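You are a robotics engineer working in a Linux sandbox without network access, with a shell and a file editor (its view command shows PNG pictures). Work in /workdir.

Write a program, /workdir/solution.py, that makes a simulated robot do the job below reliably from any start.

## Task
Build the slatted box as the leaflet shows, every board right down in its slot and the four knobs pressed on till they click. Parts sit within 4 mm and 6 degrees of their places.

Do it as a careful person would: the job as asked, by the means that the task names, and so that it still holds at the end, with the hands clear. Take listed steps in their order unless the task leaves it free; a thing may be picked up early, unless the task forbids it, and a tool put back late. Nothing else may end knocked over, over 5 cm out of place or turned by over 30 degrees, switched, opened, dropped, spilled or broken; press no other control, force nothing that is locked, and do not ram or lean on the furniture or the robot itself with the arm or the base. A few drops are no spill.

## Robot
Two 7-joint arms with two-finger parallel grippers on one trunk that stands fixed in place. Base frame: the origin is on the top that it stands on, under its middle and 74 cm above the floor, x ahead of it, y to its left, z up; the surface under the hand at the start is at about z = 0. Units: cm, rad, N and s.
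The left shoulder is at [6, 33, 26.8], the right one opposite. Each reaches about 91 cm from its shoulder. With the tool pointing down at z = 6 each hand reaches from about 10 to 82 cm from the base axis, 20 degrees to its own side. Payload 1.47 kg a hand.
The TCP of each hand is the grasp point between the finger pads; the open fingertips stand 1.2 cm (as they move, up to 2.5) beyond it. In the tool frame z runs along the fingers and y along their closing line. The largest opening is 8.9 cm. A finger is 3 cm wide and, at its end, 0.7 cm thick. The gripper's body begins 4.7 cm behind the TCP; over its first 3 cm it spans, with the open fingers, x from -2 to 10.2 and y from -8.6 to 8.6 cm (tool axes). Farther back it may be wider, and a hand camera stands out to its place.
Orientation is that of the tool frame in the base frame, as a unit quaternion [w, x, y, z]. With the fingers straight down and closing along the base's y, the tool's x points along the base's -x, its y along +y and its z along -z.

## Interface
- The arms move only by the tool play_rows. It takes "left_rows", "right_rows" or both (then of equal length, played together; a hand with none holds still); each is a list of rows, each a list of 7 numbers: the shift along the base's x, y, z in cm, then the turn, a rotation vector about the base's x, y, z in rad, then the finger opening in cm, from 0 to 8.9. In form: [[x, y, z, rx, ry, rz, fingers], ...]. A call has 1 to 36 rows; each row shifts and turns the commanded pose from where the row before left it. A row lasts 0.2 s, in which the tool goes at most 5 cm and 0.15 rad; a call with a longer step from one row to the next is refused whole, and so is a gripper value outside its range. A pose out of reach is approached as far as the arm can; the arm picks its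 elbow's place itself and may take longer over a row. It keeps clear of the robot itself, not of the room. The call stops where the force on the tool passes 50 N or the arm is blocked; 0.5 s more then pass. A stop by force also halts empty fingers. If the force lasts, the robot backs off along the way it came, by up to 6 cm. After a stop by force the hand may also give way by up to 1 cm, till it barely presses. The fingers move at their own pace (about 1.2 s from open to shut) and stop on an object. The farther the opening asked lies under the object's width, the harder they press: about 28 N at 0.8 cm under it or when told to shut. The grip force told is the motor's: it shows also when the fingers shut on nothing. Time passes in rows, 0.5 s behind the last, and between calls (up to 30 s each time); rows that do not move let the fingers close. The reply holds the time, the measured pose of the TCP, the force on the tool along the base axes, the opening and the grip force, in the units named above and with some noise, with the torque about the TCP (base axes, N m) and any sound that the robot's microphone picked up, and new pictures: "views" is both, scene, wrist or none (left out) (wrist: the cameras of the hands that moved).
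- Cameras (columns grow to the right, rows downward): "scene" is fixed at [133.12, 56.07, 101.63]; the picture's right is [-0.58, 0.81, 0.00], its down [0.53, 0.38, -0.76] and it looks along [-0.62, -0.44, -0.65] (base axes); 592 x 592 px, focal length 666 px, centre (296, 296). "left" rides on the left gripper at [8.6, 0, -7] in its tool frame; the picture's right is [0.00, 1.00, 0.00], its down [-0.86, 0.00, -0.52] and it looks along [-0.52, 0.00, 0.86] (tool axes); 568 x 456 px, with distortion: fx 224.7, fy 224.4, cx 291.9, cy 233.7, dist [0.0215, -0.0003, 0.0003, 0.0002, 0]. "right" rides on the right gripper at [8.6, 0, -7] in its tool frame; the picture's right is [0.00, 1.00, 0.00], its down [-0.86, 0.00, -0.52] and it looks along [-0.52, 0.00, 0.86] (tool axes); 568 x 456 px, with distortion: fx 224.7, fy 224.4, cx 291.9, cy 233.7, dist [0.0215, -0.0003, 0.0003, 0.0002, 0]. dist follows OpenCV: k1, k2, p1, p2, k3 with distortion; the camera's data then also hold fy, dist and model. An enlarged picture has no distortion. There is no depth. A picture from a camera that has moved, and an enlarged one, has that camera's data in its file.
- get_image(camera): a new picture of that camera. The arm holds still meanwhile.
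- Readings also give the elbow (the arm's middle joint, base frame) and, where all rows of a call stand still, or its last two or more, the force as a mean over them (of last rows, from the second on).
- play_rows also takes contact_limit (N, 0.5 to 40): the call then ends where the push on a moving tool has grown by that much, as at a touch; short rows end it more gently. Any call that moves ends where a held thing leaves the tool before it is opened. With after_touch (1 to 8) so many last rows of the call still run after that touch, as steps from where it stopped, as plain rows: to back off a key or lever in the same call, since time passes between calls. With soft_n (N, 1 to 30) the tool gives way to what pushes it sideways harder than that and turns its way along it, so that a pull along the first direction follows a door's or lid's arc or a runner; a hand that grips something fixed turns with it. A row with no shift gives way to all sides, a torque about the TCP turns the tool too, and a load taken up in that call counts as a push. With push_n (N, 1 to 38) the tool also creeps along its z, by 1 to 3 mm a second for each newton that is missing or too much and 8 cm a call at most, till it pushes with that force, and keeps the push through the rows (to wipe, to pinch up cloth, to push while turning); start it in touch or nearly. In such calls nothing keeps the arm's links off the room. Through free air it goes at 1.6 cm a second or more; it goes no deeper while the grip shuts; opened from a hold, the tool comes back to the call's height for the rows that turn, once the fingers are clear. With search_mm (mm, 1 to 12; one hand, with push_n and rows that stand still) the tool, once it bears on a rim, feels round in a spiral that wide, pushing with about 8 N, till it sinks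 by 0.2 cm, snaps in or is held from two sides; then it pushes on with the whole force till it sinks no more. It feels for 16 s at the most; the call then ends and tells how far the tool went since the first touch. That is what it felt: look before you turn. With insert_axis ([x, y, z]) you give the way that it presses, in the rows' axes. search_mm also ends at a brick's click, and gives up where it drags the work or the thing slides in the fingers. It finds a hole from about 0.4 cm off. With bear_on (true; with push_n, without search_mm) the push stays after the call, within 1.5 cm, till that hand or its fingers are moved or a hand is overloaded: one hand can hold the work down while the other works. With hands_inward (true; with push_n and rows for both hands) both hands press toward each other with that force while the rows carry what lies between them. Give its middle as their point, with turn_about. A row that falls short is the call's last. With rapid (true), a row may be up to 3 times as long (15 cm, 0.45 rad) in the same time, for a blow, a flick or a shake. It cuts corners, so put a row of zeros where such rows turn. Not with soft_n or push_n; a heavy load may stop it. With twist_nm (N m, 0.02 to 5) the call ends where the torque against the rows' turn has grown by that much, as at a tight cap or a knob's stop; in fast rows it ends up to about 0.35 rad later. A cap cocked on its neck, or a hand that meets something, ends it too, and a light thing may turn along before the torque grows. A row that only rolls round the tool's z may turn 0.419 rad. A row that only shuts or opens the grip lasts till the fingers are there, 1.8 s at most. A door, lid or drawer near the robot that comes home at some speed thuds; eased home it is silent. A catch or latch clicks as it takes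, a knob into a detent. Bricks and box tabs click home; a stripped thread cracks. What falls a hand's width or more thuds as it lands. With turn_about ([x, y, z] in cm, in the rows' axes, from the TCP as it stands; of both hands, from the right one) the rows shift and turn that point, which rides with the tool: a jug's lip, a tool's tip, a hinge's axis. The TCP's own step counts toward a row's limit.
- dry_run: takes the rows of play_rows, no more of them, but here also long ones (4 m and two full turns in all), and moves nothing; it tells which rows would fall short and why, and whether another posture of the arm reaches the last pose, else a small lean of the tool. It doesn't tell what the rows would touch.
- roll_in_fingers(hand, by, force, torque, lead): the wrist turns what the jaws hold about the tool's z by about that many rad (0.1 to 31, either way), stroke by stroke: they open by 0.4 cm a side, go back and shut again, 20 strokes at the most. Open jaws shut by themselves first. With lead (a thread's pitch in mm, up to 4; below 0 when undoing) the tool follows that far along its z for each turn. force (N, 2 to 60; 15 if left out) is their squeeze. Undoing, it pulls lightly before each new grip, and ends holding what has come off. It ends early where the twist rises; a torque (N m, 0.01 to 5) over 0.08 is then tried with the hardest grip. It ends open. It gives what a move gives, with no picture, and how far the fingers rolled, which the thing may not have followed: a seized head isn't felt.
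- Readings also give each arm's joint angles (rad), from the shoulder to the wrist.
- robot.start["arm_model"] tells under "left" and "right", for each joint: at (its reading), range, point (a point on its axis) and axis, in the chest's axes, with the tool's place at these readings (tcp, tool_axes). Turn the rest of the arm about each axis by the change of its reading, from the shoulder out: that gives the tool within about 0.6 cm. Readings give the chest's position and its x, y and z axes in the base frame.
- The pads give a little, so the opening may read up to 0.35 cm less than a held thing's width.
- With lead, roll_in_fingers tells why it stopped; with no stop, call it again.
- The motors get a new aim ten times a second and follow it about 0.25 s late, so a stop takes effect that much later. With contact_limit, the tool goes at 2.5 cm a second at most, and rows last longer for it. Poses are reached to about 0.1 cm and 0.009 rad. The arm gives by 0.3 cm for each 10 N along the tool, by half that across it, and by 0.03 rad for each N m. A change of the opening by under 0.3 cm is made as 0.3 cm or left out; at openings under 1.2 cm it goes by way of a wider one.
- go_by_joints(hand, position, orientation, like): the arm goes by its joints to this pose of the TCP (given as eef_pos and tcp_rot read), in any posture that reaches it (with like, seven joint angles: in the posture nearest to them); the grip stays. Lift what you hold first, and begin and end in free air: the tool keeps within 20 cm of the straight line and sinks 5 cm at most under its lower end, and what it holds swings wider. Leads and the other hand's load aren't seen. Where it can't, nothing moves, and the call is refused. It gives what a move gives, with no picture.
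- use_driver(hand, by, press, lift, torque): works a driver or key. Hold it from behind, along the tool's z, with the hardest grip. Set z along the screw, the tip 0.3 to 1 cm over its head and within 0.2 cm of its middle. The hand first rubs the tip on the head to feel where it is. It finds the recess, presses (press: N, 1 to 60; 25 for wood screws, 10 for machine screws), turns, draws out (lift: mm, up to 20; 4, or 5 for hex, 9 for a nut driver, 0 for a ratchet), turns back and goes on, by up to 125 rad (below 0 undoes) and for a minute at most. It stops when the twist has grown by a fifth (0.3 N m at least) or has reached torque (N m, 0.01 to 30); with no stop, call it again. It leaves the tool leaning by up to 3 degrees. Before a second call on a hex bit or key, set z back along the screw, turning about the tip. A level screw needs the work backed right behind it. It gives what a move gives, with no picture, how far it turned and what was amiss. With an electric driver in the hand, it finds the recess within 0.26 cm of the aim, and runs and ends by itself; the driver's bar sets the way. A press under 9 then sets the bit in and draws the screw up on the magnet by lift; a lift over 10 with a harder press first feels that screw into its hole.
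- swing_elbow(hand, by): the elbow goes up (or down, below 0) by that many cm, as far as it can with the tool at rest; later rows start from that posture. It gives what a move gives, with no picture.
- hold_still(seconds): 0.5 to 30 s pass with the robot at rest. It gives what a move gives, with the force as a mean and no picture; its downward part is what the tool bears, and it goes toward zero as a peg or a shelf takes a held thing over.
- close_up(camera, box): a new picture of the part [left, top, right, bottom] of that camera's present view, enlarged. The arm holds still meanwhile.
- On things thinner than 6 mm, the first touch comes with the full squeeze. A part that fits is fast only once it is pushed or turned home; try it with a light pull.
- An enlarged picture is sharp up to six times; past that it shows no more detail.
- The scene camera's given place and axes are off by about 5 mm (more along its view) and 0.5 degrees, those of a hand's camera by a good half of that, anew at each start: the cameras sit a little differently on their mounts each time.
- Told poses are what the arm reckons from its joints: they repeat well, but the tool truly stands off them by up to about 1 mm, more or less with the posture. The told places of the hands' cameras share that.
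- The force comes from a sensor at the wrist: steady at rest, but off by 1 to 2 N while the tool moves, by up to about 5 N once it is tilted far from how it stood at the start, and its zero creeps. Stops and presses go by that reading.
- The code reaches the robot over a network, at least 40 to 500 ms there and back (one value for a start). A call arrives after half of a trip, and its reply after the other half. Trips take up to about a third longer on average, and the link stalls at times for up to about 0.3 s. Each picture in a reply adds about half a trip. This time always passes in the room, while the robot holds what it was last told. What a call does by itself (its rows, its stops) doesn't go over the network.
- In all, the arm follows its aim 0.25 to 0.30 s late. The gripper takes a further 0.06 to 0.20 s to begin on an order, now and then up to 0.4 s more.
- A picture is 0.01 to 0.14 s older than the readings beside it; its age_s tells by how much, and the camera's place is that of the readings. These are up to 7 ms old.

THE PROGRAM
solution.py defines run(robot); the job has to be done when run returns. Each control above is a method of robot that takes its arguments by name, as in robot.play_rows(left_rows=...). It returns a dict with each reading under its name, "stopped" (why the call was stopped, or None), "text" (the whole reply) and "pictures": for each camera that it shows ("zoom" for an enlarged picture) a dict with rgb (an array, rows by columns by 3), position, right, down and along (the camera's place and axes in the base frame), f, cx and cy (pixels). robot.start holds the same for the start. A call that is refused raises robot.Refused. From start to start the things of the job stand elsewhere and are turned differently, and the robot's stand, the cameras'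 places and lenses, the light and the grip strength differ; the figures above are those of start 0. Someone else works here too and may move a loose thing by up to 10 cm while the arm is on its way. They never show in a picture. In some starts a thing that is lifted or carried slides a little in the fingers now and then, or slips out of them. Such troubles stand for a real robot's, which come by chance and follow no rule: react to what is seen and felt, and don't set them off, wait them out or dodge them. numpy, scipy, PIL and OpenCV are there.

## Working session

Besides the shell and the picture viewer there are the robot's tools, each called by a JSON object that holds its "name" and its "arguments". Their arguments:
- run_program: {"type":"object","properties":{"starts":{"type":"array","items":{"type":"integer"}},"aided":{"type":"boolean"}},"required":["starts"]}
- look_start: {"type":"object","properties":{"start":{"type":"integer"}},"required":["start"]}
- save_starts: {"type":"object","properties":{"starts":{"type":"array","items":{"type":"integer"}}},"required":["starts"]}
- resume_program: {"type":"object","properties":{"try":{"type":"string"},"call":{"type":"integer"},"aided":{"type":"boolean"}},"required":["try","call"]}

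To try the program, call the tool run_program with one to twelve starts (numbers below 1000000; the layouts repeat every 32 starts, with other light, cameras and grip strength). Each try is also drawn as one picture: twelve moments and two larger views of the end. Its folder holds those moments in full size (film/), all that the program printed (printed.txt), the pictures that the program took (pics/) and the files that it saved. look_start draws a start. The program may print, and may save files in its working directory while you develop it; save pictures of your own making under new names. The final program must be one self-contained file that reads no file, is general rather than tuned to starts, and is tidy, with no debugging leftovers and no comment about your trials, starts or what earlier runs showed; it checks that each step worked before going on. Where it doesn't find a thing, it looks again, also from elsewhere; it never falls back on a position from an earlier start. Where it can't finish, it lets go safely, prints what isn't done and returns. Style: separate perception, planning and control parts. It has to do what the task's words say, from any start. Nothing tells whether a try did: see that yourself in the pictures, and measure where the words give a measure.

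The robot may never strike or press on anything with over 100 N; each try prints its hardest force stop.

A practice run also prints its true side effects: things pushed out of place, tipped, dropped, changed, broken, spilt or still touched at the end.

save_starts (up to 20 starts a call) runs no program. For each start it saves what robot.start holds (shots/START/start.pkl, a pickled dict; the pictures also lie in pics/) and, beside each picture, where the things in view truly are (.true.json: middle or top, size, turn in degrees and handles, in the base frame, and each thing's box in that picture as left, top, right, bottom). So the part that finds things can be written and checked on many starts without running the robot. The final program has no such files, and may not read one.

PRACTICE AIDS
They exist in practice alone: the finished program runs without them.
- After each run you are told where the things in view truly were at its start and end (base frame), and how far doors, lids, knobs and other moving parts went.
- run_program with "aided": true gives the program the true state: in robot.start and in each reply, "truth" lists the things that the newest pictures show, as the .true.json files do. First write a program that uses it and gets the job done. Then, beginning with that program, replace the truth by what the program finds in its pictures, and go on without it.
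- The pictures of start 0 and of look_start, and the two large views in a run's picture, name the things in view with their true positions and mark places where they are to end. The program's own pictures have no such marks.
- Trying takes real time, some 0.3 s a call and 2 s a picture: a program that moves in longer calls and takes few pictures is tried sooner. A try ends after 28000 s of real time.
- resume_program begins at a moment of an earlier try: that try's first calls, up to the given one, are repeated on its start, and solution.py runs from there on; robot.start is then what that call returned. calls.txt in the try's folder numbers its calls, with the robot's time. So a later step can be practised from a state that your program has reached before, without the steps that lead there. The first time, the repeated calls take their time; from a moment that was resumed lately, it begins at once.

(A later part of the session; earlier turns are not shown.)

View /workdir/pics/a.png

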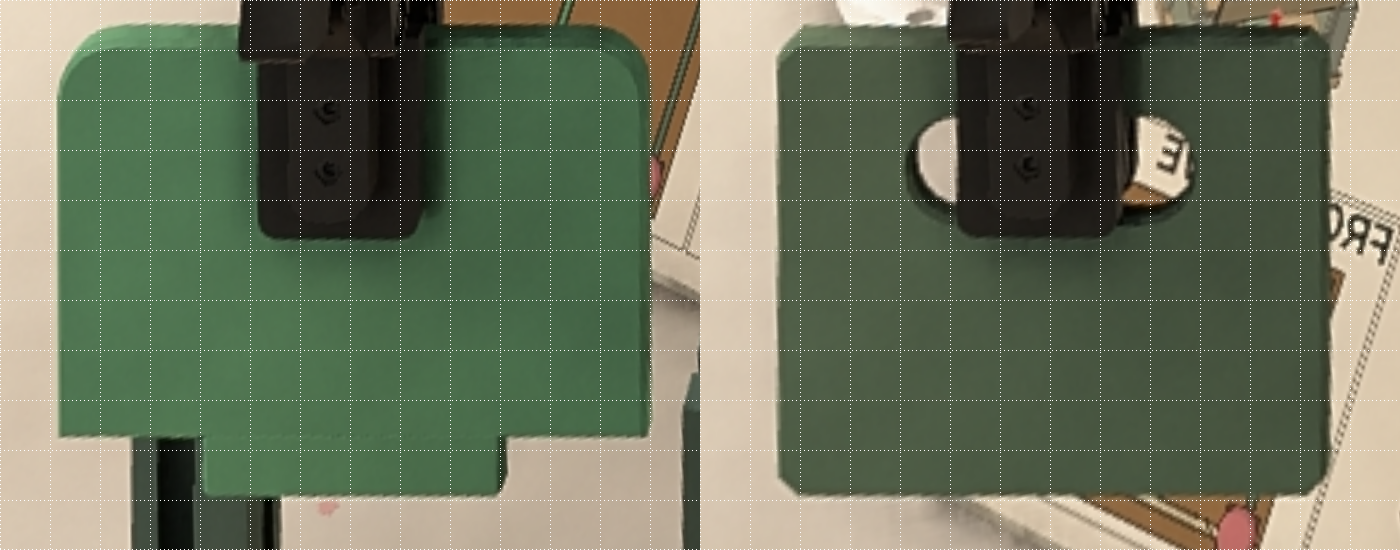

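```bash
cd /workdir && wc -l src/*.py && cat src/a_geometry.py src/b_kit.py
```

```text
  152 src/a_geometry.py
  171 src/b_kit.py
  428 src/c_perception.py
  254 src/d_planning.py
  148 src/e_control.py
  313 src/f_job.py
 1466 total
"""Builds the slatted box: posts, divider, end boards, green slats, cream slats, knobs.

Lengths are in cm, angles in degrees unless said otherwise; poses are 4x4 matrices in the base frame.
The parts of this file: geometry, the kit, perception, planning, control, the job.
"""
import itertools
from dataclasses import dataclass, replace
from functools import cached_property, lru_cache

import cv2
import numpy as np
from scipy.ndimage import gaussian_filter1d
from scipy.spatial import ConvexHull
from scipy.spatial.distance import cdist
from scipy.spatial.transform import Rotation


# ======================================================================================================
# Geometry
# ======================================================================================================

def wrap(angle):
    return (angle + 180.0) % 360.0 - 180.0


def frame(position=(0, 0, 0), yaw=0.0, pitch=0.0, roll=0.0):
    pose = np.eye(4)
    pose[:3, :3] = Rotation.from_euler("ZYX", [yaw, pitch, roll], degrees=True).as_matrix()
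    pose[:3, 3] = position
    return pose


def small_motion(step):
    """The pose of a shift step[:3] and a turn step[3:] (a rotation vector, rad)."""
    pose = np.eye(4)
    pose[:3, :3] = Rotation.from_rotvec(step[3:]).as_matrix()
    pose[:3, 3] = step[:3]
    return pose


def inverse(pose):
    return np.linalg.inv(pose)


def apply(pose, points):
    return np.asarray(points, float) @ pose[:3, :3].T + pose[:3, 3]


def shifted(pose, shift):
    moved = pose.copy()
    moved[:3, 3] += shift
    return moved


def at_height(pose, z):
    return shifted(pose, (0, 0, z - pose[2, 3]))


def yaw_of(pose):
    return np.degrees(np.arctan2(pose[1, 0], pose[0, 0]))


def lean_of(pose):
    return np.degrees(np.arccos(np.clip(pose[2, 2], -1, 1)))


def step_between(first, second):
    """The shift and the turn (a rotation vector, rad), in the base's axes, from one pose to another."""
    return np.r_[(second - first)[:3, 3], Rotation.from_matrix(second[:3, :3] @ first[:3, :3].T).as_rotvec()]


def stepped(pose, step):
    moved = shifted(pose, step[:3])
    moved[:3, :3] = Rotation.from_rotvec(step[3:]).as_matrix() @ pose[:3, :3]
    return moved


def tool_pose(position, heading, tilt=0.0):
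    """The tool pointing down with its camera toward `heading`, the fingers tilted that way by `tilt`."""
    return frame(position, heading, -tilt, 180.0)


def heading_of(tool):
    return np.degrees(np.arctan2(tool[0, 1], -tool[1, 1]))


def tilt_of(tool):
    return np.degrees(np.arctan2(tool[2, 0], -tool[2, 2]))


class Solid:
    """A convex body of one colour; its skin is a set of points spread over it."""

    def __init__(self, corners, colour):
        hull = ConvexHull(np.asarray(corners, float))
        self.corners = hull.points[hull.vertices]
        self.planes = np.unique(np.round(hull.equations, 6), axis=0)
        self.colour = colour
        self.centre = (self.corners.min(0) + self.corners.max(0)) / 2
        self.radius = np.linalg.norm(self.corners - self.centre, axis=1).max()
        ribs = {tuple(sorted(pair)) for face in hull.simplices for pair in itertools.combinations(face, 2)}
        skin = np.vstack([np.linspace(a, b, 2 + int(np.linalg.norm(b - a) / 0.6))
                          for a, b in hull.points[sorted(ribs)]])
        self.skin = skin[np.unique(np.round(skin / 0.4), axis=0, return_index=True)[1]]

    def distance(self, points):
        """How far points lie outside the nearest face; below zero inside."""
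        return (points @ self.planes[:, :3].T + self.planes[:, 3]).max(1)

    def entry(self, origin, rays):
        """How far unit rays go from the origin till they meet the body; infinite where they miss it."""
        depth = np.full(len(rays), np.inf)
        offset = self.centre - origin
        near = np.flatnonzero(offset @ offset - np.maximum(rays @ offset, 0) ** 2 <= self.radius ** 2)
        if len(near):
            slope = rays[near] @ self.planes[:, :3].T
            slope[np.abs(slope) < 1e-9] = 1e-9
            reach = -(self.planes[:, :3] @ origin + self.planes[:, 3]) / slope
            enter = np.where(slope < 0, reach, -np.inf).max(1)
            leave = np.where(slope > 0, reach, np.inf).min(1)
            depth[near] = np.where((enter < leave) & (enter > 0), enter, np.inf)
        return depth


def block(xs, ys, zs, colour, top_bevel=0.0):
    corners = [(x, y, z) for x in xs for y in ys for z in (zs[0], zs[1] - top_bevel)]
    corners += [(x, y, zs[1]) for x in (xs[0] + top_bevel, xs[1] - top_bevel)
                for y in (ys[0] + top_bevel, ys[1] - top_bevel)]
    return Solid(corners, colour)


def turned(profile, colour, sides=24):
    """A body of revolution about z from (radius, z) pairs."""
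    angles = np.linspace(0, 2 * np.pi, sides, endpoint=False)
    return Solid([(r * np.cos(a), r * np.sin(a), z) for r, z in profile for a in angles], colour)


def plank(outline, colour, thickness=0.7, bevel=0.15):
    """A board in the xz plane with bevelled edges, from its convex outline (counter-clockwise)."""
    outline = np.asarray(outline, float)
    along = np.roll(outline, -1, 0) - outline
    inward = np.column_stack([-along[:, 1], along[:, 0]]) / np.linalg.norm(along, axis=1)[:, None]
    before = np.roll(inward, 1, 0)
    face = outline + bevel * (inward + before) / (1 + (inward * before).sum(1))[:, None]
    return Solid([(x, side * y, z) for ring, y in ((outline, thickness / 2 - bevel), (face, thickness / 2))
                  for x, z in ring for side in (-1, 1)], colour)


def clipped_rectangle(xs, zs, cut):
    (x0, x1), (z0, z1) = xs, zs
    return [(x0 + cut, z0), (x1 - cut, z0), (x1, z0 + cut), (x1, z1 - cut),
            (x1 - cut, z1), (x0 + cut, z1), (x0, z1 - cut), (x0, z0 + cut)]


# ======================================================================================================
# The kit: shapes of the parts (origin under the middle, x along them) and their places in the box
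# ======================================================================================================

FLOOR_TOP = 1.8
MORTISE_X, MORTISE_Y = 10.7, 6.2
GROOVE_OFFSET = 0.28          # the grooves lie this far outward of the middle of a post
POST_TENON, POST_TOP, PIN_TOP = 1.2, 10.6, 11.5
POST_LENGTH = POST_TOP - POST_TENON
DIVIDER_TENON = 1.2
BOARD_HEIGHT, SLAT_HEIGHT = 9.2, 4.6
CORNERS = ((-1, -1, 0), (1, -1, 90), (1, 1, 180), (-1, 1, 270))   # with the yaw that faces the grooves in


def post_shape(grooved):
    sections = [((-1.3, 1.3), (-1.3, 1.3))]
    if grooved:
        sections = [((-1.3, 0.6), (-1.3, 0.6)), ((-1.3, 1.3), (-1.3, -0.7)), ((-1.3, -0.7), (-1.3, 1.3)),
                    ((0.15, 1.3), (0.15, 1.3))]
    return [block(xs, ys, (POST_TENON, POST_TOP), "teal", 0.06) for xs, ys in sections] + [
        turned([(0.4, POST_TOP), (0.4, PIN_TOP - 0.12), (0.3, PIN_TOP)], "wood"),
        block((-0.69, 0.69), (-0.69, 0.69), (0, POST_TENON), "tenon")]


def divider_shape():
    arc = [(4.7 + 1.2 * np.cos(a), 8.0 + 1.2 * np.sin(a)) for a in np.linspace(0, np.pi / 2, 6)]
    outline = [(-5.9, DIVIDER_TENON), (5.9, DIVIDER_TENON)] + arc + [(-x, z) for x, z in arc[::-1]]
    return [plank(outline, "mint"), block((-2.97, 2.97), (-0.33, 0.33), (0, DIVIDER_TENON), "mint")]


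def slat_shape(colour):
    ears = [plank(clipped_rectangle(xs, (0, SLAT_HEIGHT), 0.38), colour) for xs in ((-10, -8.45), (8.45, 10))]
    return ears + [plank([(-9.5, 0.3), (9.5, 0.3), (9.5, 4.3), (-9.5, 4.3)], colour)]


def leaflet_shape():
    """The sheet on its stand (origin in the middle of its foot, x out of it) and the larger prints on it."""
    slope = np.radians(60)

    def on_sheet(outline, colour, layer=0.0):
        return Solid([(layer + lift - up * np.cos(slope), across, up * np.sin(slope))
                      for across, up in outline for lift in (0.05, 0.1)], colour)

    def dot(across, up, radius):
        angles = np.linspace(0, 2 * np.pi, 10, endpoint=False)
        return on_sheet(zip(across + radius * np.cos(angles), up + radius * np.sin(angles)), "pink", 0.1)

    sheet = Solid([(x, y, z) for x, z in ((0, 0), (-15.3, 26.6), (-16.0, 26.2), (-0.8, 0)) for y in (-21.3, 21.3)], "plain")
    return [sheet, block((-17, 0), (-21.3, 21.3), (0, 0.5), "plain"),
            on_sheet([(8.05, 1.0), (19.0, 1.0), (19.0, 8.05), (8.05, 8.05)], "wood"),
            on_sheet([(-15.9, 25.1), (-8.8, 22.3), (-11.5, 18.9), (-18.6, 22.0)], "wood"),
            dot(-8.0, 8.65, 0.8), dot(-1.9, 8.4, 0.45), dot(-3.75, 6.3, 0.45), dot(3.5, 6.3, 0.45),
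            *(dot(across, up, 0.6) for across in (8.85, 18.15) for up in (1.85, 7.2))]


SHAPES = {
    "floor": [block((-12.5, 12.5), (-8, 8), (0, FLOOR_TOP), "wood")],
    "post": post_shape(grooved=True),
    "divider": divider_shape(),
    "end board": [plank(clipped_rectangle((-5.5, 5.5), (0, BOARD_HEIGHT), 0.4), "sage")],
    "green slat": slat_shape("sage"),
    "cream slat": slat_shape("cream"),
    "knob": [turned([(1.45, 0), (1.45, 1.45), (1.08, 2.0), (0.5, 2.3)], "pink")],
    "post holder": [block((-5.2, 5.2), (-5.2, 5.2), (0, 2.2), "wood")],
    "board holder": [block((-5, 5), (-6, 6), (0, 2.4), "wood")],
    "slat holder": [block((-6, 6), (-8, 8), (0, 2.4), "wood")],
    "leaflet": leaflet_shape(),
}

PLAIN_POST = post_shape(grooved=False)    # stands for a post whose grooves haven't been seen yet

# The holes of the floor board: middle and half sizes.
FLOOR_HOLES = [((sx * MORTISE_X, sy * MORTISE_Y), (0.735, 0.735)) for sx, sy, _ in CORNERS]
FLOOR_HOLES += [((0, 0), (0.39, 3.03))]


# How the parts come: for each holder the depth of its slots and what stands in them.
HOLDERS = {
    "post holder": (1.2, [("post", (x, y, 1.0)) for x in (-3.1, 3.1) for y in (-3.1, 3.1)]),
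    "board holder": (1.6, [("end board", (0, -4.3, 0.8)), ("divider", (0, 0, 0.8)), ("end board", (0, 4.3, 0.8))]),
    "slat holder": (1.9, [("cream slat", (0, 6.3, 0.5)), ("green slat", (0, 2.1, 0.5)),
                          ("cream slat", (0, -2.1, 0.5)), ("green slat", (0, -6.3, 0.5))]),
}

# The leaflet's steps in their order: the kind of part, how deep it goes in, its places on the floor board.
STEPS = [
    ("post", POST_TENON,
     [frame((sx * MORTISE_X, sy * MORTISE_Y, FLOOR_TOP - POST_TENON), yaw) for sx, sy, yaw in CORNERS]),
    ("divider", DIVIDER_TENON, [frame((0, 0, FLOOR_TOP - DIVIDER_TENON), 90)]),
    ("end board", POST_LENGTH, [frame((s * (MORTISE_X + GROOVE_OFFSET), 0, FLOOR_TOP), 90) for s in (-1, 1)]),
    ("green slat", POST_LENGTH, [frame((0, s * (MORTISE_Y + GROOVE_OFFSET), FLOOR_TOP)) for s in (-1, 1)]),
    ("cream slat", POST_LENGTH - SLAT_HEIGHT,
     [frame((0, s * (MORTISE_Y + GROOVE_OFFSET), FLOOR_TOP + SLAT_HEIGHT)) for s in (-1, 1)]),
    ("knob", PIN_TOP - POST_TOP,
     [frame((sx * MORTISE_X, sy * MORTISE_Y, FLOOR_TOP + POST_LENGTH)) for sx, sy, _ in CORNERS]),
]

# The turns about its upright axis that leave a part as it was.
SYMMETRY = {"post": (0,), "divider": (0, 180), "end board": (0, 180), "green slat": (0, 180),
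            "cream slat": (0, 180), "knob": tuple(range(0, 360, 15))}
FITTING_TURNS = {**SYMMETRY, "post": (0, 90, 180, 270)}     # with which it goes into a slot at all


class Thing:
    """Something on the table or in a hand, and where it is believed to be."""

    def __init__(self, kind, pose, solids=None, seat=None):
        self.kind = kind
        self.pose = pose
        self.solids = solids or SHAPES[kind]
        self.seat = seat

    @property
    def position(self):
        return self.pose[:3, 3]

    @property
    def support(self):
        """The holder or floor board that it stands in, if any."""
        return self.seat and self.seat.support

    def corners(self):
        return apply(self.pose, np.vstack([solid.corners for solid in self.solids]))

    def skin(self):
        return apply(self.pose, np.vstack([solid.skin for solid in self.solids]))

    def distance(self, points):
        local = apply(inverse(self.pose), points)
        return np.min([solid.distance(local) for solid in self.solids], axis=0)


@dataclass(eq=False)
class Seat:
    """A place for a part: in the frame of a support, or without one on the table."""
    kind: str
    place: np.ndarray
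    support: Thing | None
    depth: float              # how deep the part goes in
    turns: tuple              # the turns with which it may go there

    @property
    def pose(self):
        return self.place if self.support is None else self.support.pose @ self.place


def fingertip_reach(opening):
    """How far the fingertips stand beyond the TCP; the fingers swing on 5.5 cm links."""
    return np.sqrt(5.5 ** 2 - (opening / 2 - 0.89) ** 2) - 3.0


@lru_cache(None)
def hand_shape(opening):
    """The gripper with its camera and wrist, in the tool frame."""
    tip, inner = fingertip_reach(opening), opening / 2
    solids = [Solid([(x * depth, y * width, z) for depth, width, z in ((2.1, 5.0, -4.7), (3.8, 5.6, -14))
                     for x in (-1, 1) for y in (-1, 1)], "hand"),
              turned([(4.5, -14), (6.0, -20), (6.0, -32)], "hand", sides=10),
              block((-7, -3), (-2.5, 2.5), (-16, -10), "hand")]
    for side in (-1, 1):
        solids += [block((-1.62, 1.62), sorted((side * inner, side * (inner + 0.72))), (tip - 4.6, tip), "hand"),
                   block((-1.1, 1.1), sorted((side * inner, side * (inner + 1.42))), (tip - 4.6, tip - 1.25), "hand"),
                   Solid([(x, side * y, z) for x in (-1.75, 1.75)
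                          for y, z in ((inner, tip - 4), (inner + 1.9, tip - 4), (inner + 4.4, tip - 6.2),
                                       (max(inner + 4.4, 6.8), -6.5), (5, -9), (1, -7), (inner, tip - 6))], "hand")]
    return solids


CAMERA_HOUSING = block((6.9, 10.7), (-1.8, 1.8), (-12, -6.0), "hand")
```

```bash
cd /workdir && cat src/c_perception.py
```

```text
# ======================================================================================================
# Perception: shapes are found by their colours, then laid onto the edges in the pictures
# ======================================================================================================

# The hue of each paint as (log R/G, log B/G), with the table taken as white.
HUES = {"plain": (0.0, 0.0), "wood": (0.21, -0.32), "teal": (-0.22, -0.05), "sage": (-0.20, -0.18),
        "mint": (-0.41, -0.27), "cream": (0.06, -0.15), "pink": (0.43, 0.11)}
PAINTS = set(HUES) - {"plain"}
EDGE_STEP = 4.0               # pixels between the points at which an outline is checked

# How far a pose may be off, as three shifts (cm) and three turns (rad) in its own axes.
ON_TABLE = (2.0, 2.0, 0.08, 0.003, 0.003, 0.2)
ON_MOUNT = (0.3, 0.3, 0.3, 0.006, 0.006, 0.006)
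IN_SLOT = (0.25, 0.08, 0.05, 0.015, 0.004, 0.015)
IN_HAND = (0.2, 0.04, 0.4, 0.004, 0.05, 0.004)
LET_GO = (0.1, 0.1, 0.4, 0.01, 0.015, 0.01)
FLAT = (2.0, 2.0, 0.02, 0.001, 0.001, 0.2)
FIXED = (1e-6,) * 6
SWELL = 0.02                  # by which all edges in a picture may show too far out or in


@dataclass
class Camera:
    """What has been learnt about a camera: how it truly sits on its mount, and its colour cast."""
    mount: np.ndarray
    cast: np.ndarray | None = None


class View:
    """An undistorted picture and where it was taken from; `blockers` stand in front of the lens."""

    def __init__(self, camera, picture, blockers=()):
        self.camera, self.blockers = camera, list(blockers)
        self.rgb = picture["rgb"].astype(np.float32)
        self.focal = picture["f"]
        self.centre = np.array([picture["cx"], picture["cy"]]) - 0.5
        self.told = np.eye(4)
        self.told[:3] = np.column_stack([picture[key] for key in ("right", "down", "along", "position")])

    @property
    def pose(self):
        return self.told @ self.camera.mount

    def project(self, points):
        """The pixels and the depths of points."""
        local = apply(inverse(self.pose), points)
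        return self.centre + self.focal * local[..., :2] / np.maximum(local[..., 2:], 0.1), local[..., 2]

    def rays(self, pixels):
        rays = np.column_stack([(pixels - self.centre) / self.focal, np.ones(len(pixels))]) @ self.pose[:3, :3].T
        return rays / np.linalg.norm(rays, axis=1)[:, None]

    def contains(self, pixels, margin=4):
        return ((pixels > margin) & (pixels < np.array(self.rgb.shape[1::-1]) - margin)).all(-1)

    def trace(self, pixels, scene):
        """For each pixel the distance, the thing and the colour that ought to show there."""
        rays = self.rays(pixels)
        distance = np.full(len(rays), np.inf)
        owner, colour = np.full(len(rays), None), np.full(len(rays), "plain", object)
        for thing in [*scene, *self.blockers]:
            into = inverse(thing.pose)
            origin, local_rays = apply(into, self.pose[:3, 3]), rays @ into[:3, :3].T
            for solid in thing.solids:
                entry = solid.entry(origin, local_rays)
                nearer = entry < distance
                distance[nearer], owner[nearer], colour[nearer] = entry[nearer], thing, solid.colour
        return distance, owner, colour

    def mask_without(self, things):
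        """Zero where these things show, one elsewhere."""
        mask = np.ones(self.rgb.shape[:2], np.float32)
        for thing in things:
            for solid in thing.solids:
                pixels, depth = self.project(apply(thing.pose, solid.skin))
                if (depth > 1).sum() > 2:
                    cv2.fillConvexPoly(mask, cv2.convexHull(pixels[depth > 1].astype(np.int32)), 0)
        return cv2.erode(mask, np.ones((5, 5)))

    @cached_property
    def hue(self):
        level = np.log(cv2.GaussianBlur(self.rgb, (0, 0), 0.9) + 4)
        hue = level[..., [0, 2]] - level[..., [1]]
        if self.camera.cast is None:
            table = self.project(np.mgrid[40:70, -45:45, 0:1].reshape(3, -1).T)[0]
            table = table[self.contains(table)][None]
            brightness = sample(level[..., 1], table)[0]
            self.camera.cast = np.median(sample(hue, table)[0][brightness > np.percentile(brightness, 30)], axis=0)
        return hue - self.camera.cast

    @cached_property
    def likeness(self):
        """For each paint, how likely each pixel is to show it."""
        odds = {paint: (1 + (hue_gap(self.hue, paint) / 0.11) ** 2) ** -4 for paint in HUES}
        total = sum(odds.values()) + 1e-4
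        return {paint: (value / total).astype(np.float32) for paint, value in odds.items()}


def hue_gap(hues, paint):
    """How far hues lie from a paint's, which deepens in the shade."""
    pure = np.array(HUES[paint], np.float32)
    shade = np.clip(hues @ pure / (pure @ pure + 1e-9), 0.85, 1.5)
    return np.linalg.norm(hues - shade[..., None] * pure, axis=-1)


def sample(image, pixels):
    return cv2.remap(np.ascontiguousarray(image), pixels.astype(np.float32), None, cv2.INTER_LINEAR,
                     borderMode=cv2.BORDER_REPLICATE)


def walk_round(view, ring):
    """Points at even steps of pixels round a closed line, and its outward normals in the picture."""
    pixels, depth = view.project(ring)
    sides = np.roll(pixels, -1, 0) - pixels
    lengths = np.linalg.norm(sides, axis=1) + 1e-9
    ends = np.cumsum(lengths)
    stations = np.arange(EDGE_STEP / 2, ends[-1], EDGE_STEP)
    side = np.searchsorted(ends, stations)
    share = 1 - (ends[side] - stations) / lengths[side]
    after = (side + 1) % len(ring)
    share = share * depth[side] / (share * depth[side] + (1 - share) * depth[after])
    points = ring[side] + share[:, None] * (ring[after] - ring[side])
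    sense = np.sign(cv2.contourArea(pixels.astype(np.float32), oriented=True))
    return points, sense * np.column_stack([sides[side, 1], -sides[side, 0]]) / lengths[side, None]


@dataclass
class Edge:
    """A stretch of a thing's outline in a view."""
    points: np.ndarray
    normals: np.ndarray       # outward, in the picture
    paint: str                # within it, or "hole"
    backdrop: np.ndarray      # the hues beyond it


def outline(view, thing, scene):
    """The edges of a thing that ought to show in a view."""
    loops = []
    for solid in thing.solids:
        corners = apply(thing.pose, solid.corners)
        pixels, depth = view.project(corners)
        if solid.colour in PAINTS and depth.min() > 1:
            loops.append((corners[cv2.convexHull(pixels.astype(np.float32), returnPoints=False)[:, 0]], solid.colour))
    if thing.kind == "floor" and loops:
        square = np.array([(-1, -1), (1, -1), (1, 1), (-1, 1)])
        loops += [(apply(thing.pose, np.column_stack([middle + square * half, [FLOOR_TOP] * 4])), "hole")
                  for middle, half in FLOOR_HOLES]
    for ring, paint in loops:
        points, normals = walk_round(view, ring)
        inside = view.contains(view.project(points)[0], margin=6)
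        points, normals = points[inside], normals[inside]
        if len(points):
            pixels = view.project(points)[0]
            traced = view.trace(np.vstack([pixels - 1.5 * normals, pixels + 3 * normals]), scene)
            (_, beyond), (owner, neighbour), (within, without) = (np.split(values, 2) for values in traced)
            if paint == "hole":
                shows = (owner == thing) & (neighbour == thing)
            else:
                shows = (owner == thing) & (within == paint) & (without != paint) & (without != "hand")
                shows &= beyond > np.linalg.norm(points - view.pose[:3, 3], axis=1) - 1.0
            if shows.any():
                backdrop = np.array([HUES.get(colour, HUES["plain"]) for colour in without[shows]])
                yield Edge(points[shows], normals[shows], paint, backdrop)


def find_edge(view, edge, reach):
    """Where, within `reach` along the normals, the paint really ends: the pixels, and whether it does."""
    pixels, depth = view.project(edge.points)
    span = np.clip(reach * view.focal / depth, 2.5, 60)[:, None]
    steps = np.arange(-int(span.max()) - 6, int(span.max()) + 7)
    lines = pixels[:, None] + steps[None, :, None] * edge.normals[:, None]
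    profile = sample(view.rgb, lines)
    slope = gaussian_filter1d(profile, 0.9, axis=1, order=1)
    contrast = np.linalg.norm(slope, axis=2) / (gaussian_filter1d(profile.mean(2), 2.0, axis=1) + 40)
    if edge.paint == "hole":
        wooden = 1 - hue_gap(sample(view.hue, lines), "wood") / 0.3
        ending = np.roll(wooden, -3, axis=1) * (slope.sum(2) > 0)
    else:
        gap = hue_gap(sample(view.hue, lines), edge.paint) / (hue_gap(edge.backdrop, edge.paint)[:, None] + 0.02)
        match = gaussian_filter1d(np.maximum(1 - gap, 0), 0.8, axis=1)
        ending = np.roll(match, 3, axis=1) - np.roll(match, -3, axis=1)
    peaks = (contrast >= np.roll(contrast, 1, axis=1)) & (contrast >= np.roll(contrast, -1, axis=1))
    usable = peaks & (np.abs(steps) <= span) & (ending > 0.25) & (contrast > 0.025) & view.contains(lines)
    merit = np.where(usable, ending * np.sqrt(contrast) / (1 + (steps / span) ** 2), 0)
    rows, best = np.arange(len(pixels)), np.clip(merit.argmax(1), 1, len(steps) - 2)
    before, at, after = (contrast[rows, best + k] for k in (-1, 0, 1))
    exact = steps[best] + np.clip(0.5 * (before - after) / np.minimum(before - 2 * at + after, -1e-9), -0.5, 0.5)
    return pixels + exact[:, None] * edge.normals, merit.max(1) > 0


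def fit(views, things, scene, spread, reach=1.0, pivot=None, calibrate=False):
    """Moves things as one body, about the pivot or the first of them, till their outlines meet the edges.

    With `calibrate` the views' camera is moved on its mount as well.
    """
    start = (things[0].pose if pivot is None else pivot).copy()
    relative = [inverse(start) @ thing.pose for thing in things]
    camera = views[0].camera
    mount, body, state = camera.mount, start, np.zeros(12 + len(views))
    stiffness = np.r_[spread, ON_MOUNT if calibrate else FIXED, [SWELL] * len(views)] ** -2.0
    for span in np.geomspace(reach, 0.12, 3 + int(3 * reach)):
        matches = []
        for view, thing in itertools.product(views, things):
            for edge in outline(view, thing, scene):
                targets, found = find_edge(view, edge, span)
                matches.append((view, apply(inverse(body), edge.points[found]), edge.normals[found], targets[found]))
        for _ in range(4):
            curvature, gradient = np.diag(stiffness), stiffness * state
            for view, points, normals, targets in matches:
                into_view = inverse(view.pose) @ body
                local = apply(into_view, points)
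                pixel = local[:, 2] / view.focal
                swell = np.tile([other is view for other in views], (len(points), 1))
                miss = (normals * (view.centre + local[:, :2] / pixel[:, None] - targets)).sum(1) * pixel
                miss += swell @ state[12:]
                pull = np.column_stack([normals, -(normals * local[:, :2]).sum(1) / local[:, 2]])
                own_pull = pull @ into_view[:3, :3]
                slopes = np.hstack([own_pull, np.cross(points, own_pull), -pull, -np.cross(local, pull), swell])
                weights = 2 * pixel / (0.025 ** 2 + (0.3 * pixel) ** 2) / (1 + (miss / (span / 3 + pixel / 2)) ** 2) ** 2
                curvature = curvature + slopes.T @ (weights[:, None] * slopes)
                gradient = gradient + slopes.T @ (weights * miss)
            state = state - np.linalg.solve(curvature, gradient)
            body = start @ small_motion(state[:6])
            if calibrate:
                camera.mount = mount @ small_motion(state[6:12])
        for thing, place in zip(things, relative):
            thing.pose = body @ place


def outline_met(views, things, scene):
    """How many cm of the things' outlines ought to show in the views, and how many of them do."""
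    due = met = 0.0
    for view, thing in itertools.product(views, things):
        for edge in outline(view, thing, scene):
            lengths = EDGE_STEP * view.project(edge.points)[1] / view.focal
            due, met = due + lengths.sum(), met + lengths[find_edge(view, edge, 0.12)[1]].sum()
    return due, met


def agreement(views, things, scene):
    """The share of the things' outlines that the views bear out; zero if too little of them shows."""
    due, met = outline_met(views, things, scene)
    return met / due if due > 2.0 else 0.0


def likely_poses(views, things, others, count):
    """The poses on the table of the first thing at which the things, as one body, best match their colours.

    Colours that the others account for are left out.
    """
    cell, margin = 0.5, 60
    grid = np.mgrid[15:85:cell, -70:70:cell].transpose(1, 2, 0)
    marks = [(point, solid.colour) for thing in things for solid in thing.solids if solid.colour in PAINTS
             for point in apply(inverse(things[0].pose) @ thing.pose,
                                solid.skin + 0.35 * np.tanh(solid.centre - solid.skin))]
    marks = [marks[i] for i in np.random.default_rng(0).permutation(len(marks))[:200]]
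    masks = [view.mask_without([*others, *view.blockers]) for view in views]

    @lru_cache(None)
    def layer(height, paint):
        total, seen = 0.06, 0.3
        for view, mask in zip(views, masks):
            pixels, depth = view.project(np.dstack([grid, np.full(grid.shape[:2], height)]))
            shows = view.contains(pixels) * (depth > 1) * sample(mask, pixels)
            painted = 0.7 * view.likeness[paint] + 0.3 * (1 - view.likeness["plain"])
            total, seen = total + shows * sample(painted, pixels), seen + shows
        return np.pad((total / seen).astype(np.float32), margin)

    yaws = [0] if things[0].kind == "knob" else range(0, 360, 5)
    scores = np.zeros((len(yaws), *grid.shape[:2]), np.float32)
    for score, yaw in zip(scores, yaws):
        for (x, y, z), (_, colour) in zip(apply(frame(yaw=yaw), [point for point, _ in marks]), marks):
            i, j = margin + round(x / cell), margin + round(y / cell)
            score += layer(round(2 * z) / 2, colour)[i:i + grid.shape[0], j:j + grid.shape[1]]
    poses = []
    for _ in range(count):
        k, i, j = np.unravel_index(scores.argmax(), scores.shape)
        poses.append(frame([*grid[i, j], 0], yaws[k]))
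        like = np.abs(wrap(np.array(yaws) - yaws[k])) < 25
        scores[like, max(i - 5, 0):i + 6, max(j - 5, 0):j + 6] = 0
    return poses


def carry_along(things, pose):
    """Moves things as one body so that the first comes to the pose."""
    motion = pose @ inverse(things[0].pose)
    for thing in things:
        thing.pose = motion @ thing.pose


def locate(views, things, others, count=4):
    """Looks for things that stand together anywhere on the table: (agreement, pose of the first), best first."""
    before, scene, results = things[0].pose, [*things, *others], []
    for pose in likely_poses(views, things, others, count):
        carry_along(things, pose)
        fit(views, things, scene, ON_TABLE, reach=1.5)
        due, met = outline_met(views, things, scene)
        results.append((2 * met - due, met / max(due, 5.0), things[0].pose))
    carry_along(things, before)
    return [result[1:] for result in sorted(results, key=lambda result: -result[0])]


def groove_turn(view, post, scene):
    """By how much a post has to be turned for its grooves to be where they show; None if that isn't plain."""
    def shade(xs, ys):
        spots = apply(post.pose, [(x, y, POST_TOP) for x in xs for y in ys])
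        pixels = view.project(spots)[0]
        shows = view.contains(pixels) & (view.trace(pixels, [t for t in scene if t is not post])[0]
                                         > np.linalg.norm(spots - view.pose[:3, 3], axis=1))
        return np.log(sample(view.rgb, pixels[None])[0] + 4) if shows.all() else None

    deep, across = np.linspace(0.8, 1.15, 3), np.linspace(-0.55, 0.0, 4)
    corners = shade((-1.1, -0.95, 0.95, 1.1), (-1.1, -0.95, 0.95, 1.1))
    merits = {}
    for turn, (sx, sy) in {0: (1, 1), 90: (-1, 1), 180: (-1, -1), -90: (1, -1)}.items():
        grooves = [shade(sx * deep, sy * across), shade(sx * across, sy * deep)]
        if corners is None or any(groove is None for groove in grooves):
            return None
        merits[turn] = min(np.median(np.linalg.norm(groove - np.median(corners, axis=0), axis=1)) for groove in grooves)
    best, second = sorted(merits, key=merits.get, reverse=True)[:2]
    return best if merits[best] > 1.5 * merits[second] + 0.05 else None


def flattened(pose):
    return frame((*pose[:2, 3], 0), yaw_of(pose))


class Scene:
    """All that is known to be on the table or in a hand."""

    def __init__(self):
        self.things = []

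    def of_kind(self, kind):
        return [thing for thing in self.things if thing.kind == kind]

    def group(self, thing):
        """The things that stand or move together with this one, the lowest first."""
        base = thing.support or thing
        return [base, *(other for other in self.things if other.support is base)]

    def apart_from(self, things):
        return [thing for thing in self.things if thing not in things]

    def discover(self, views, kind):
        """Takes note of the floor board, the leaflet or a holder with its parts, if the views show it."""
        base = Thing(kind, frame())
        depth, slots = HOLDERS.get(kind, (0, ()))
        group = [base, *(Thing(part, frame(place), PLAIN_POST if part == "post" else None,
                               Seat(part, frame(place), base, depth, FITTING_TURNS[part])) for part, place in slots)]
        share, pose = locate(views, group, self.things)[0]
        if share > 0.55:
            carry_along(group, pose)
            self.things += group

    def discover_knobs(self, views):
        """Takes note of the knobs on the table that weren't known."""
        for share, pose in locate(views, [Thing("knob", frame())], self.things, count=10):
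            if share > 0.7 and all(np.linalg.norm((pose - knob.pose)[:3, 3]) > 2 for knob in self.of_kind("knob")):
                self.things.append(Thing("knob", flattened(pose)))

    def track(self, views, thing, reach=1.2):
        """Brings the pose of a thing and its group up to date; False if it isn't about where it was."""
        group = self.group(thing)
        before = group[0].pose
        carry_along(group, flattened(before))
        fit(views, group, self.things, ON_TABLE, reach)
        if agreement(views, group, self.things) > 0.65:
            return True
        carry_along(group, before)
        return False

    def relocate(self, views, thing):
        """Finds a thing and its group that have been moved; False if the views don't show them."""
        group = self.group(thing)
        poses = [pose for share, pose in locate(views, group, self.apart_from(group), count=6) if share > 0.65]
        if poses:
            alike = [pose for pose in poses if np.linalg.norm((pose - poses[0])[:2, 3]) < 0.7]
            carry_along(group, min(alike, key=lambda pose: abs(yaw_of(inverse(group[0].pose) @ pose))))
        return bool(poses)

    def calibrate(self, views, floor):
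        """Learns from views of the floor board how their camera sits on its mount; False if they disagree."""
        camera, before = views[0].camera, floor.pose
        floor.pose = flattened(before)
        fit(views, [floor], self.things, FLAT, reach=2.0, calibrate=True)
        if all(agreement([view], [floor], self.things) > 0.8 for view in views):
            return True
        camera.mount, floor.pose = np.eye(4), before
        return False

    def align(self, view, things, reach=0.8):
        """Corrects this one view by things whose poses are known; False if they don't show as they should."""
        known, view.camera = view.camera, replace(view.camera)
        fit([view], things, self.things, FIXED, reach, calibrate=True)
        if agreement([view], things, self.things) > 0.5:
            return True
        view.camera = known
        return False

    def follow_in_hand(self, views, part, tool):
        """Corrects the pose of a part that may have slid or swung in the fingers."""
        held, results = inverse(tool) @ part.pose, []
        for swing in (0, -10, 10, -22, 22, -36, 36, -50, 50):
            part.pose = tool @ frame(pitch=swing) @ held
            fit(views, [part], self.things, IN_HAND, reach=1.2, pivot=tool)
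            results.append((agreement(views, [part], self.things) - abs(swing) / 500, part.pose))
            if results[-1][0] > 0.8:
                break
        share, pose = max(results, key=lambda result: result[0])
        part.pose = pose if share > 0.45 else tool @ held

    def read_grooves(self, view):
        for post in self.things:
            if post.solids is PLAIN_POST:
                turn = groove_turn(view, post, self.things)
                if turn is not None:
                    post.pose, post.solids = post.pose @ frame(yaw=turn), SHAPES["post"]

    def misfit(self, views, part):
        """How far a part shows from where it is believed to be; infinite if it doesn't show there."""
        believed, corners = part.pose, part.corners()
        fit(views, [part], self.things, LET_GO, reach=1.0)
        share, shifts = agreement(views, [part], self.things), part.corners() - corners
        part.pose = believed
        return max(np.linalg.norm(shifts.mean(0)), shifts[:, 2].max()) if share > 0.55 else np.inf
```

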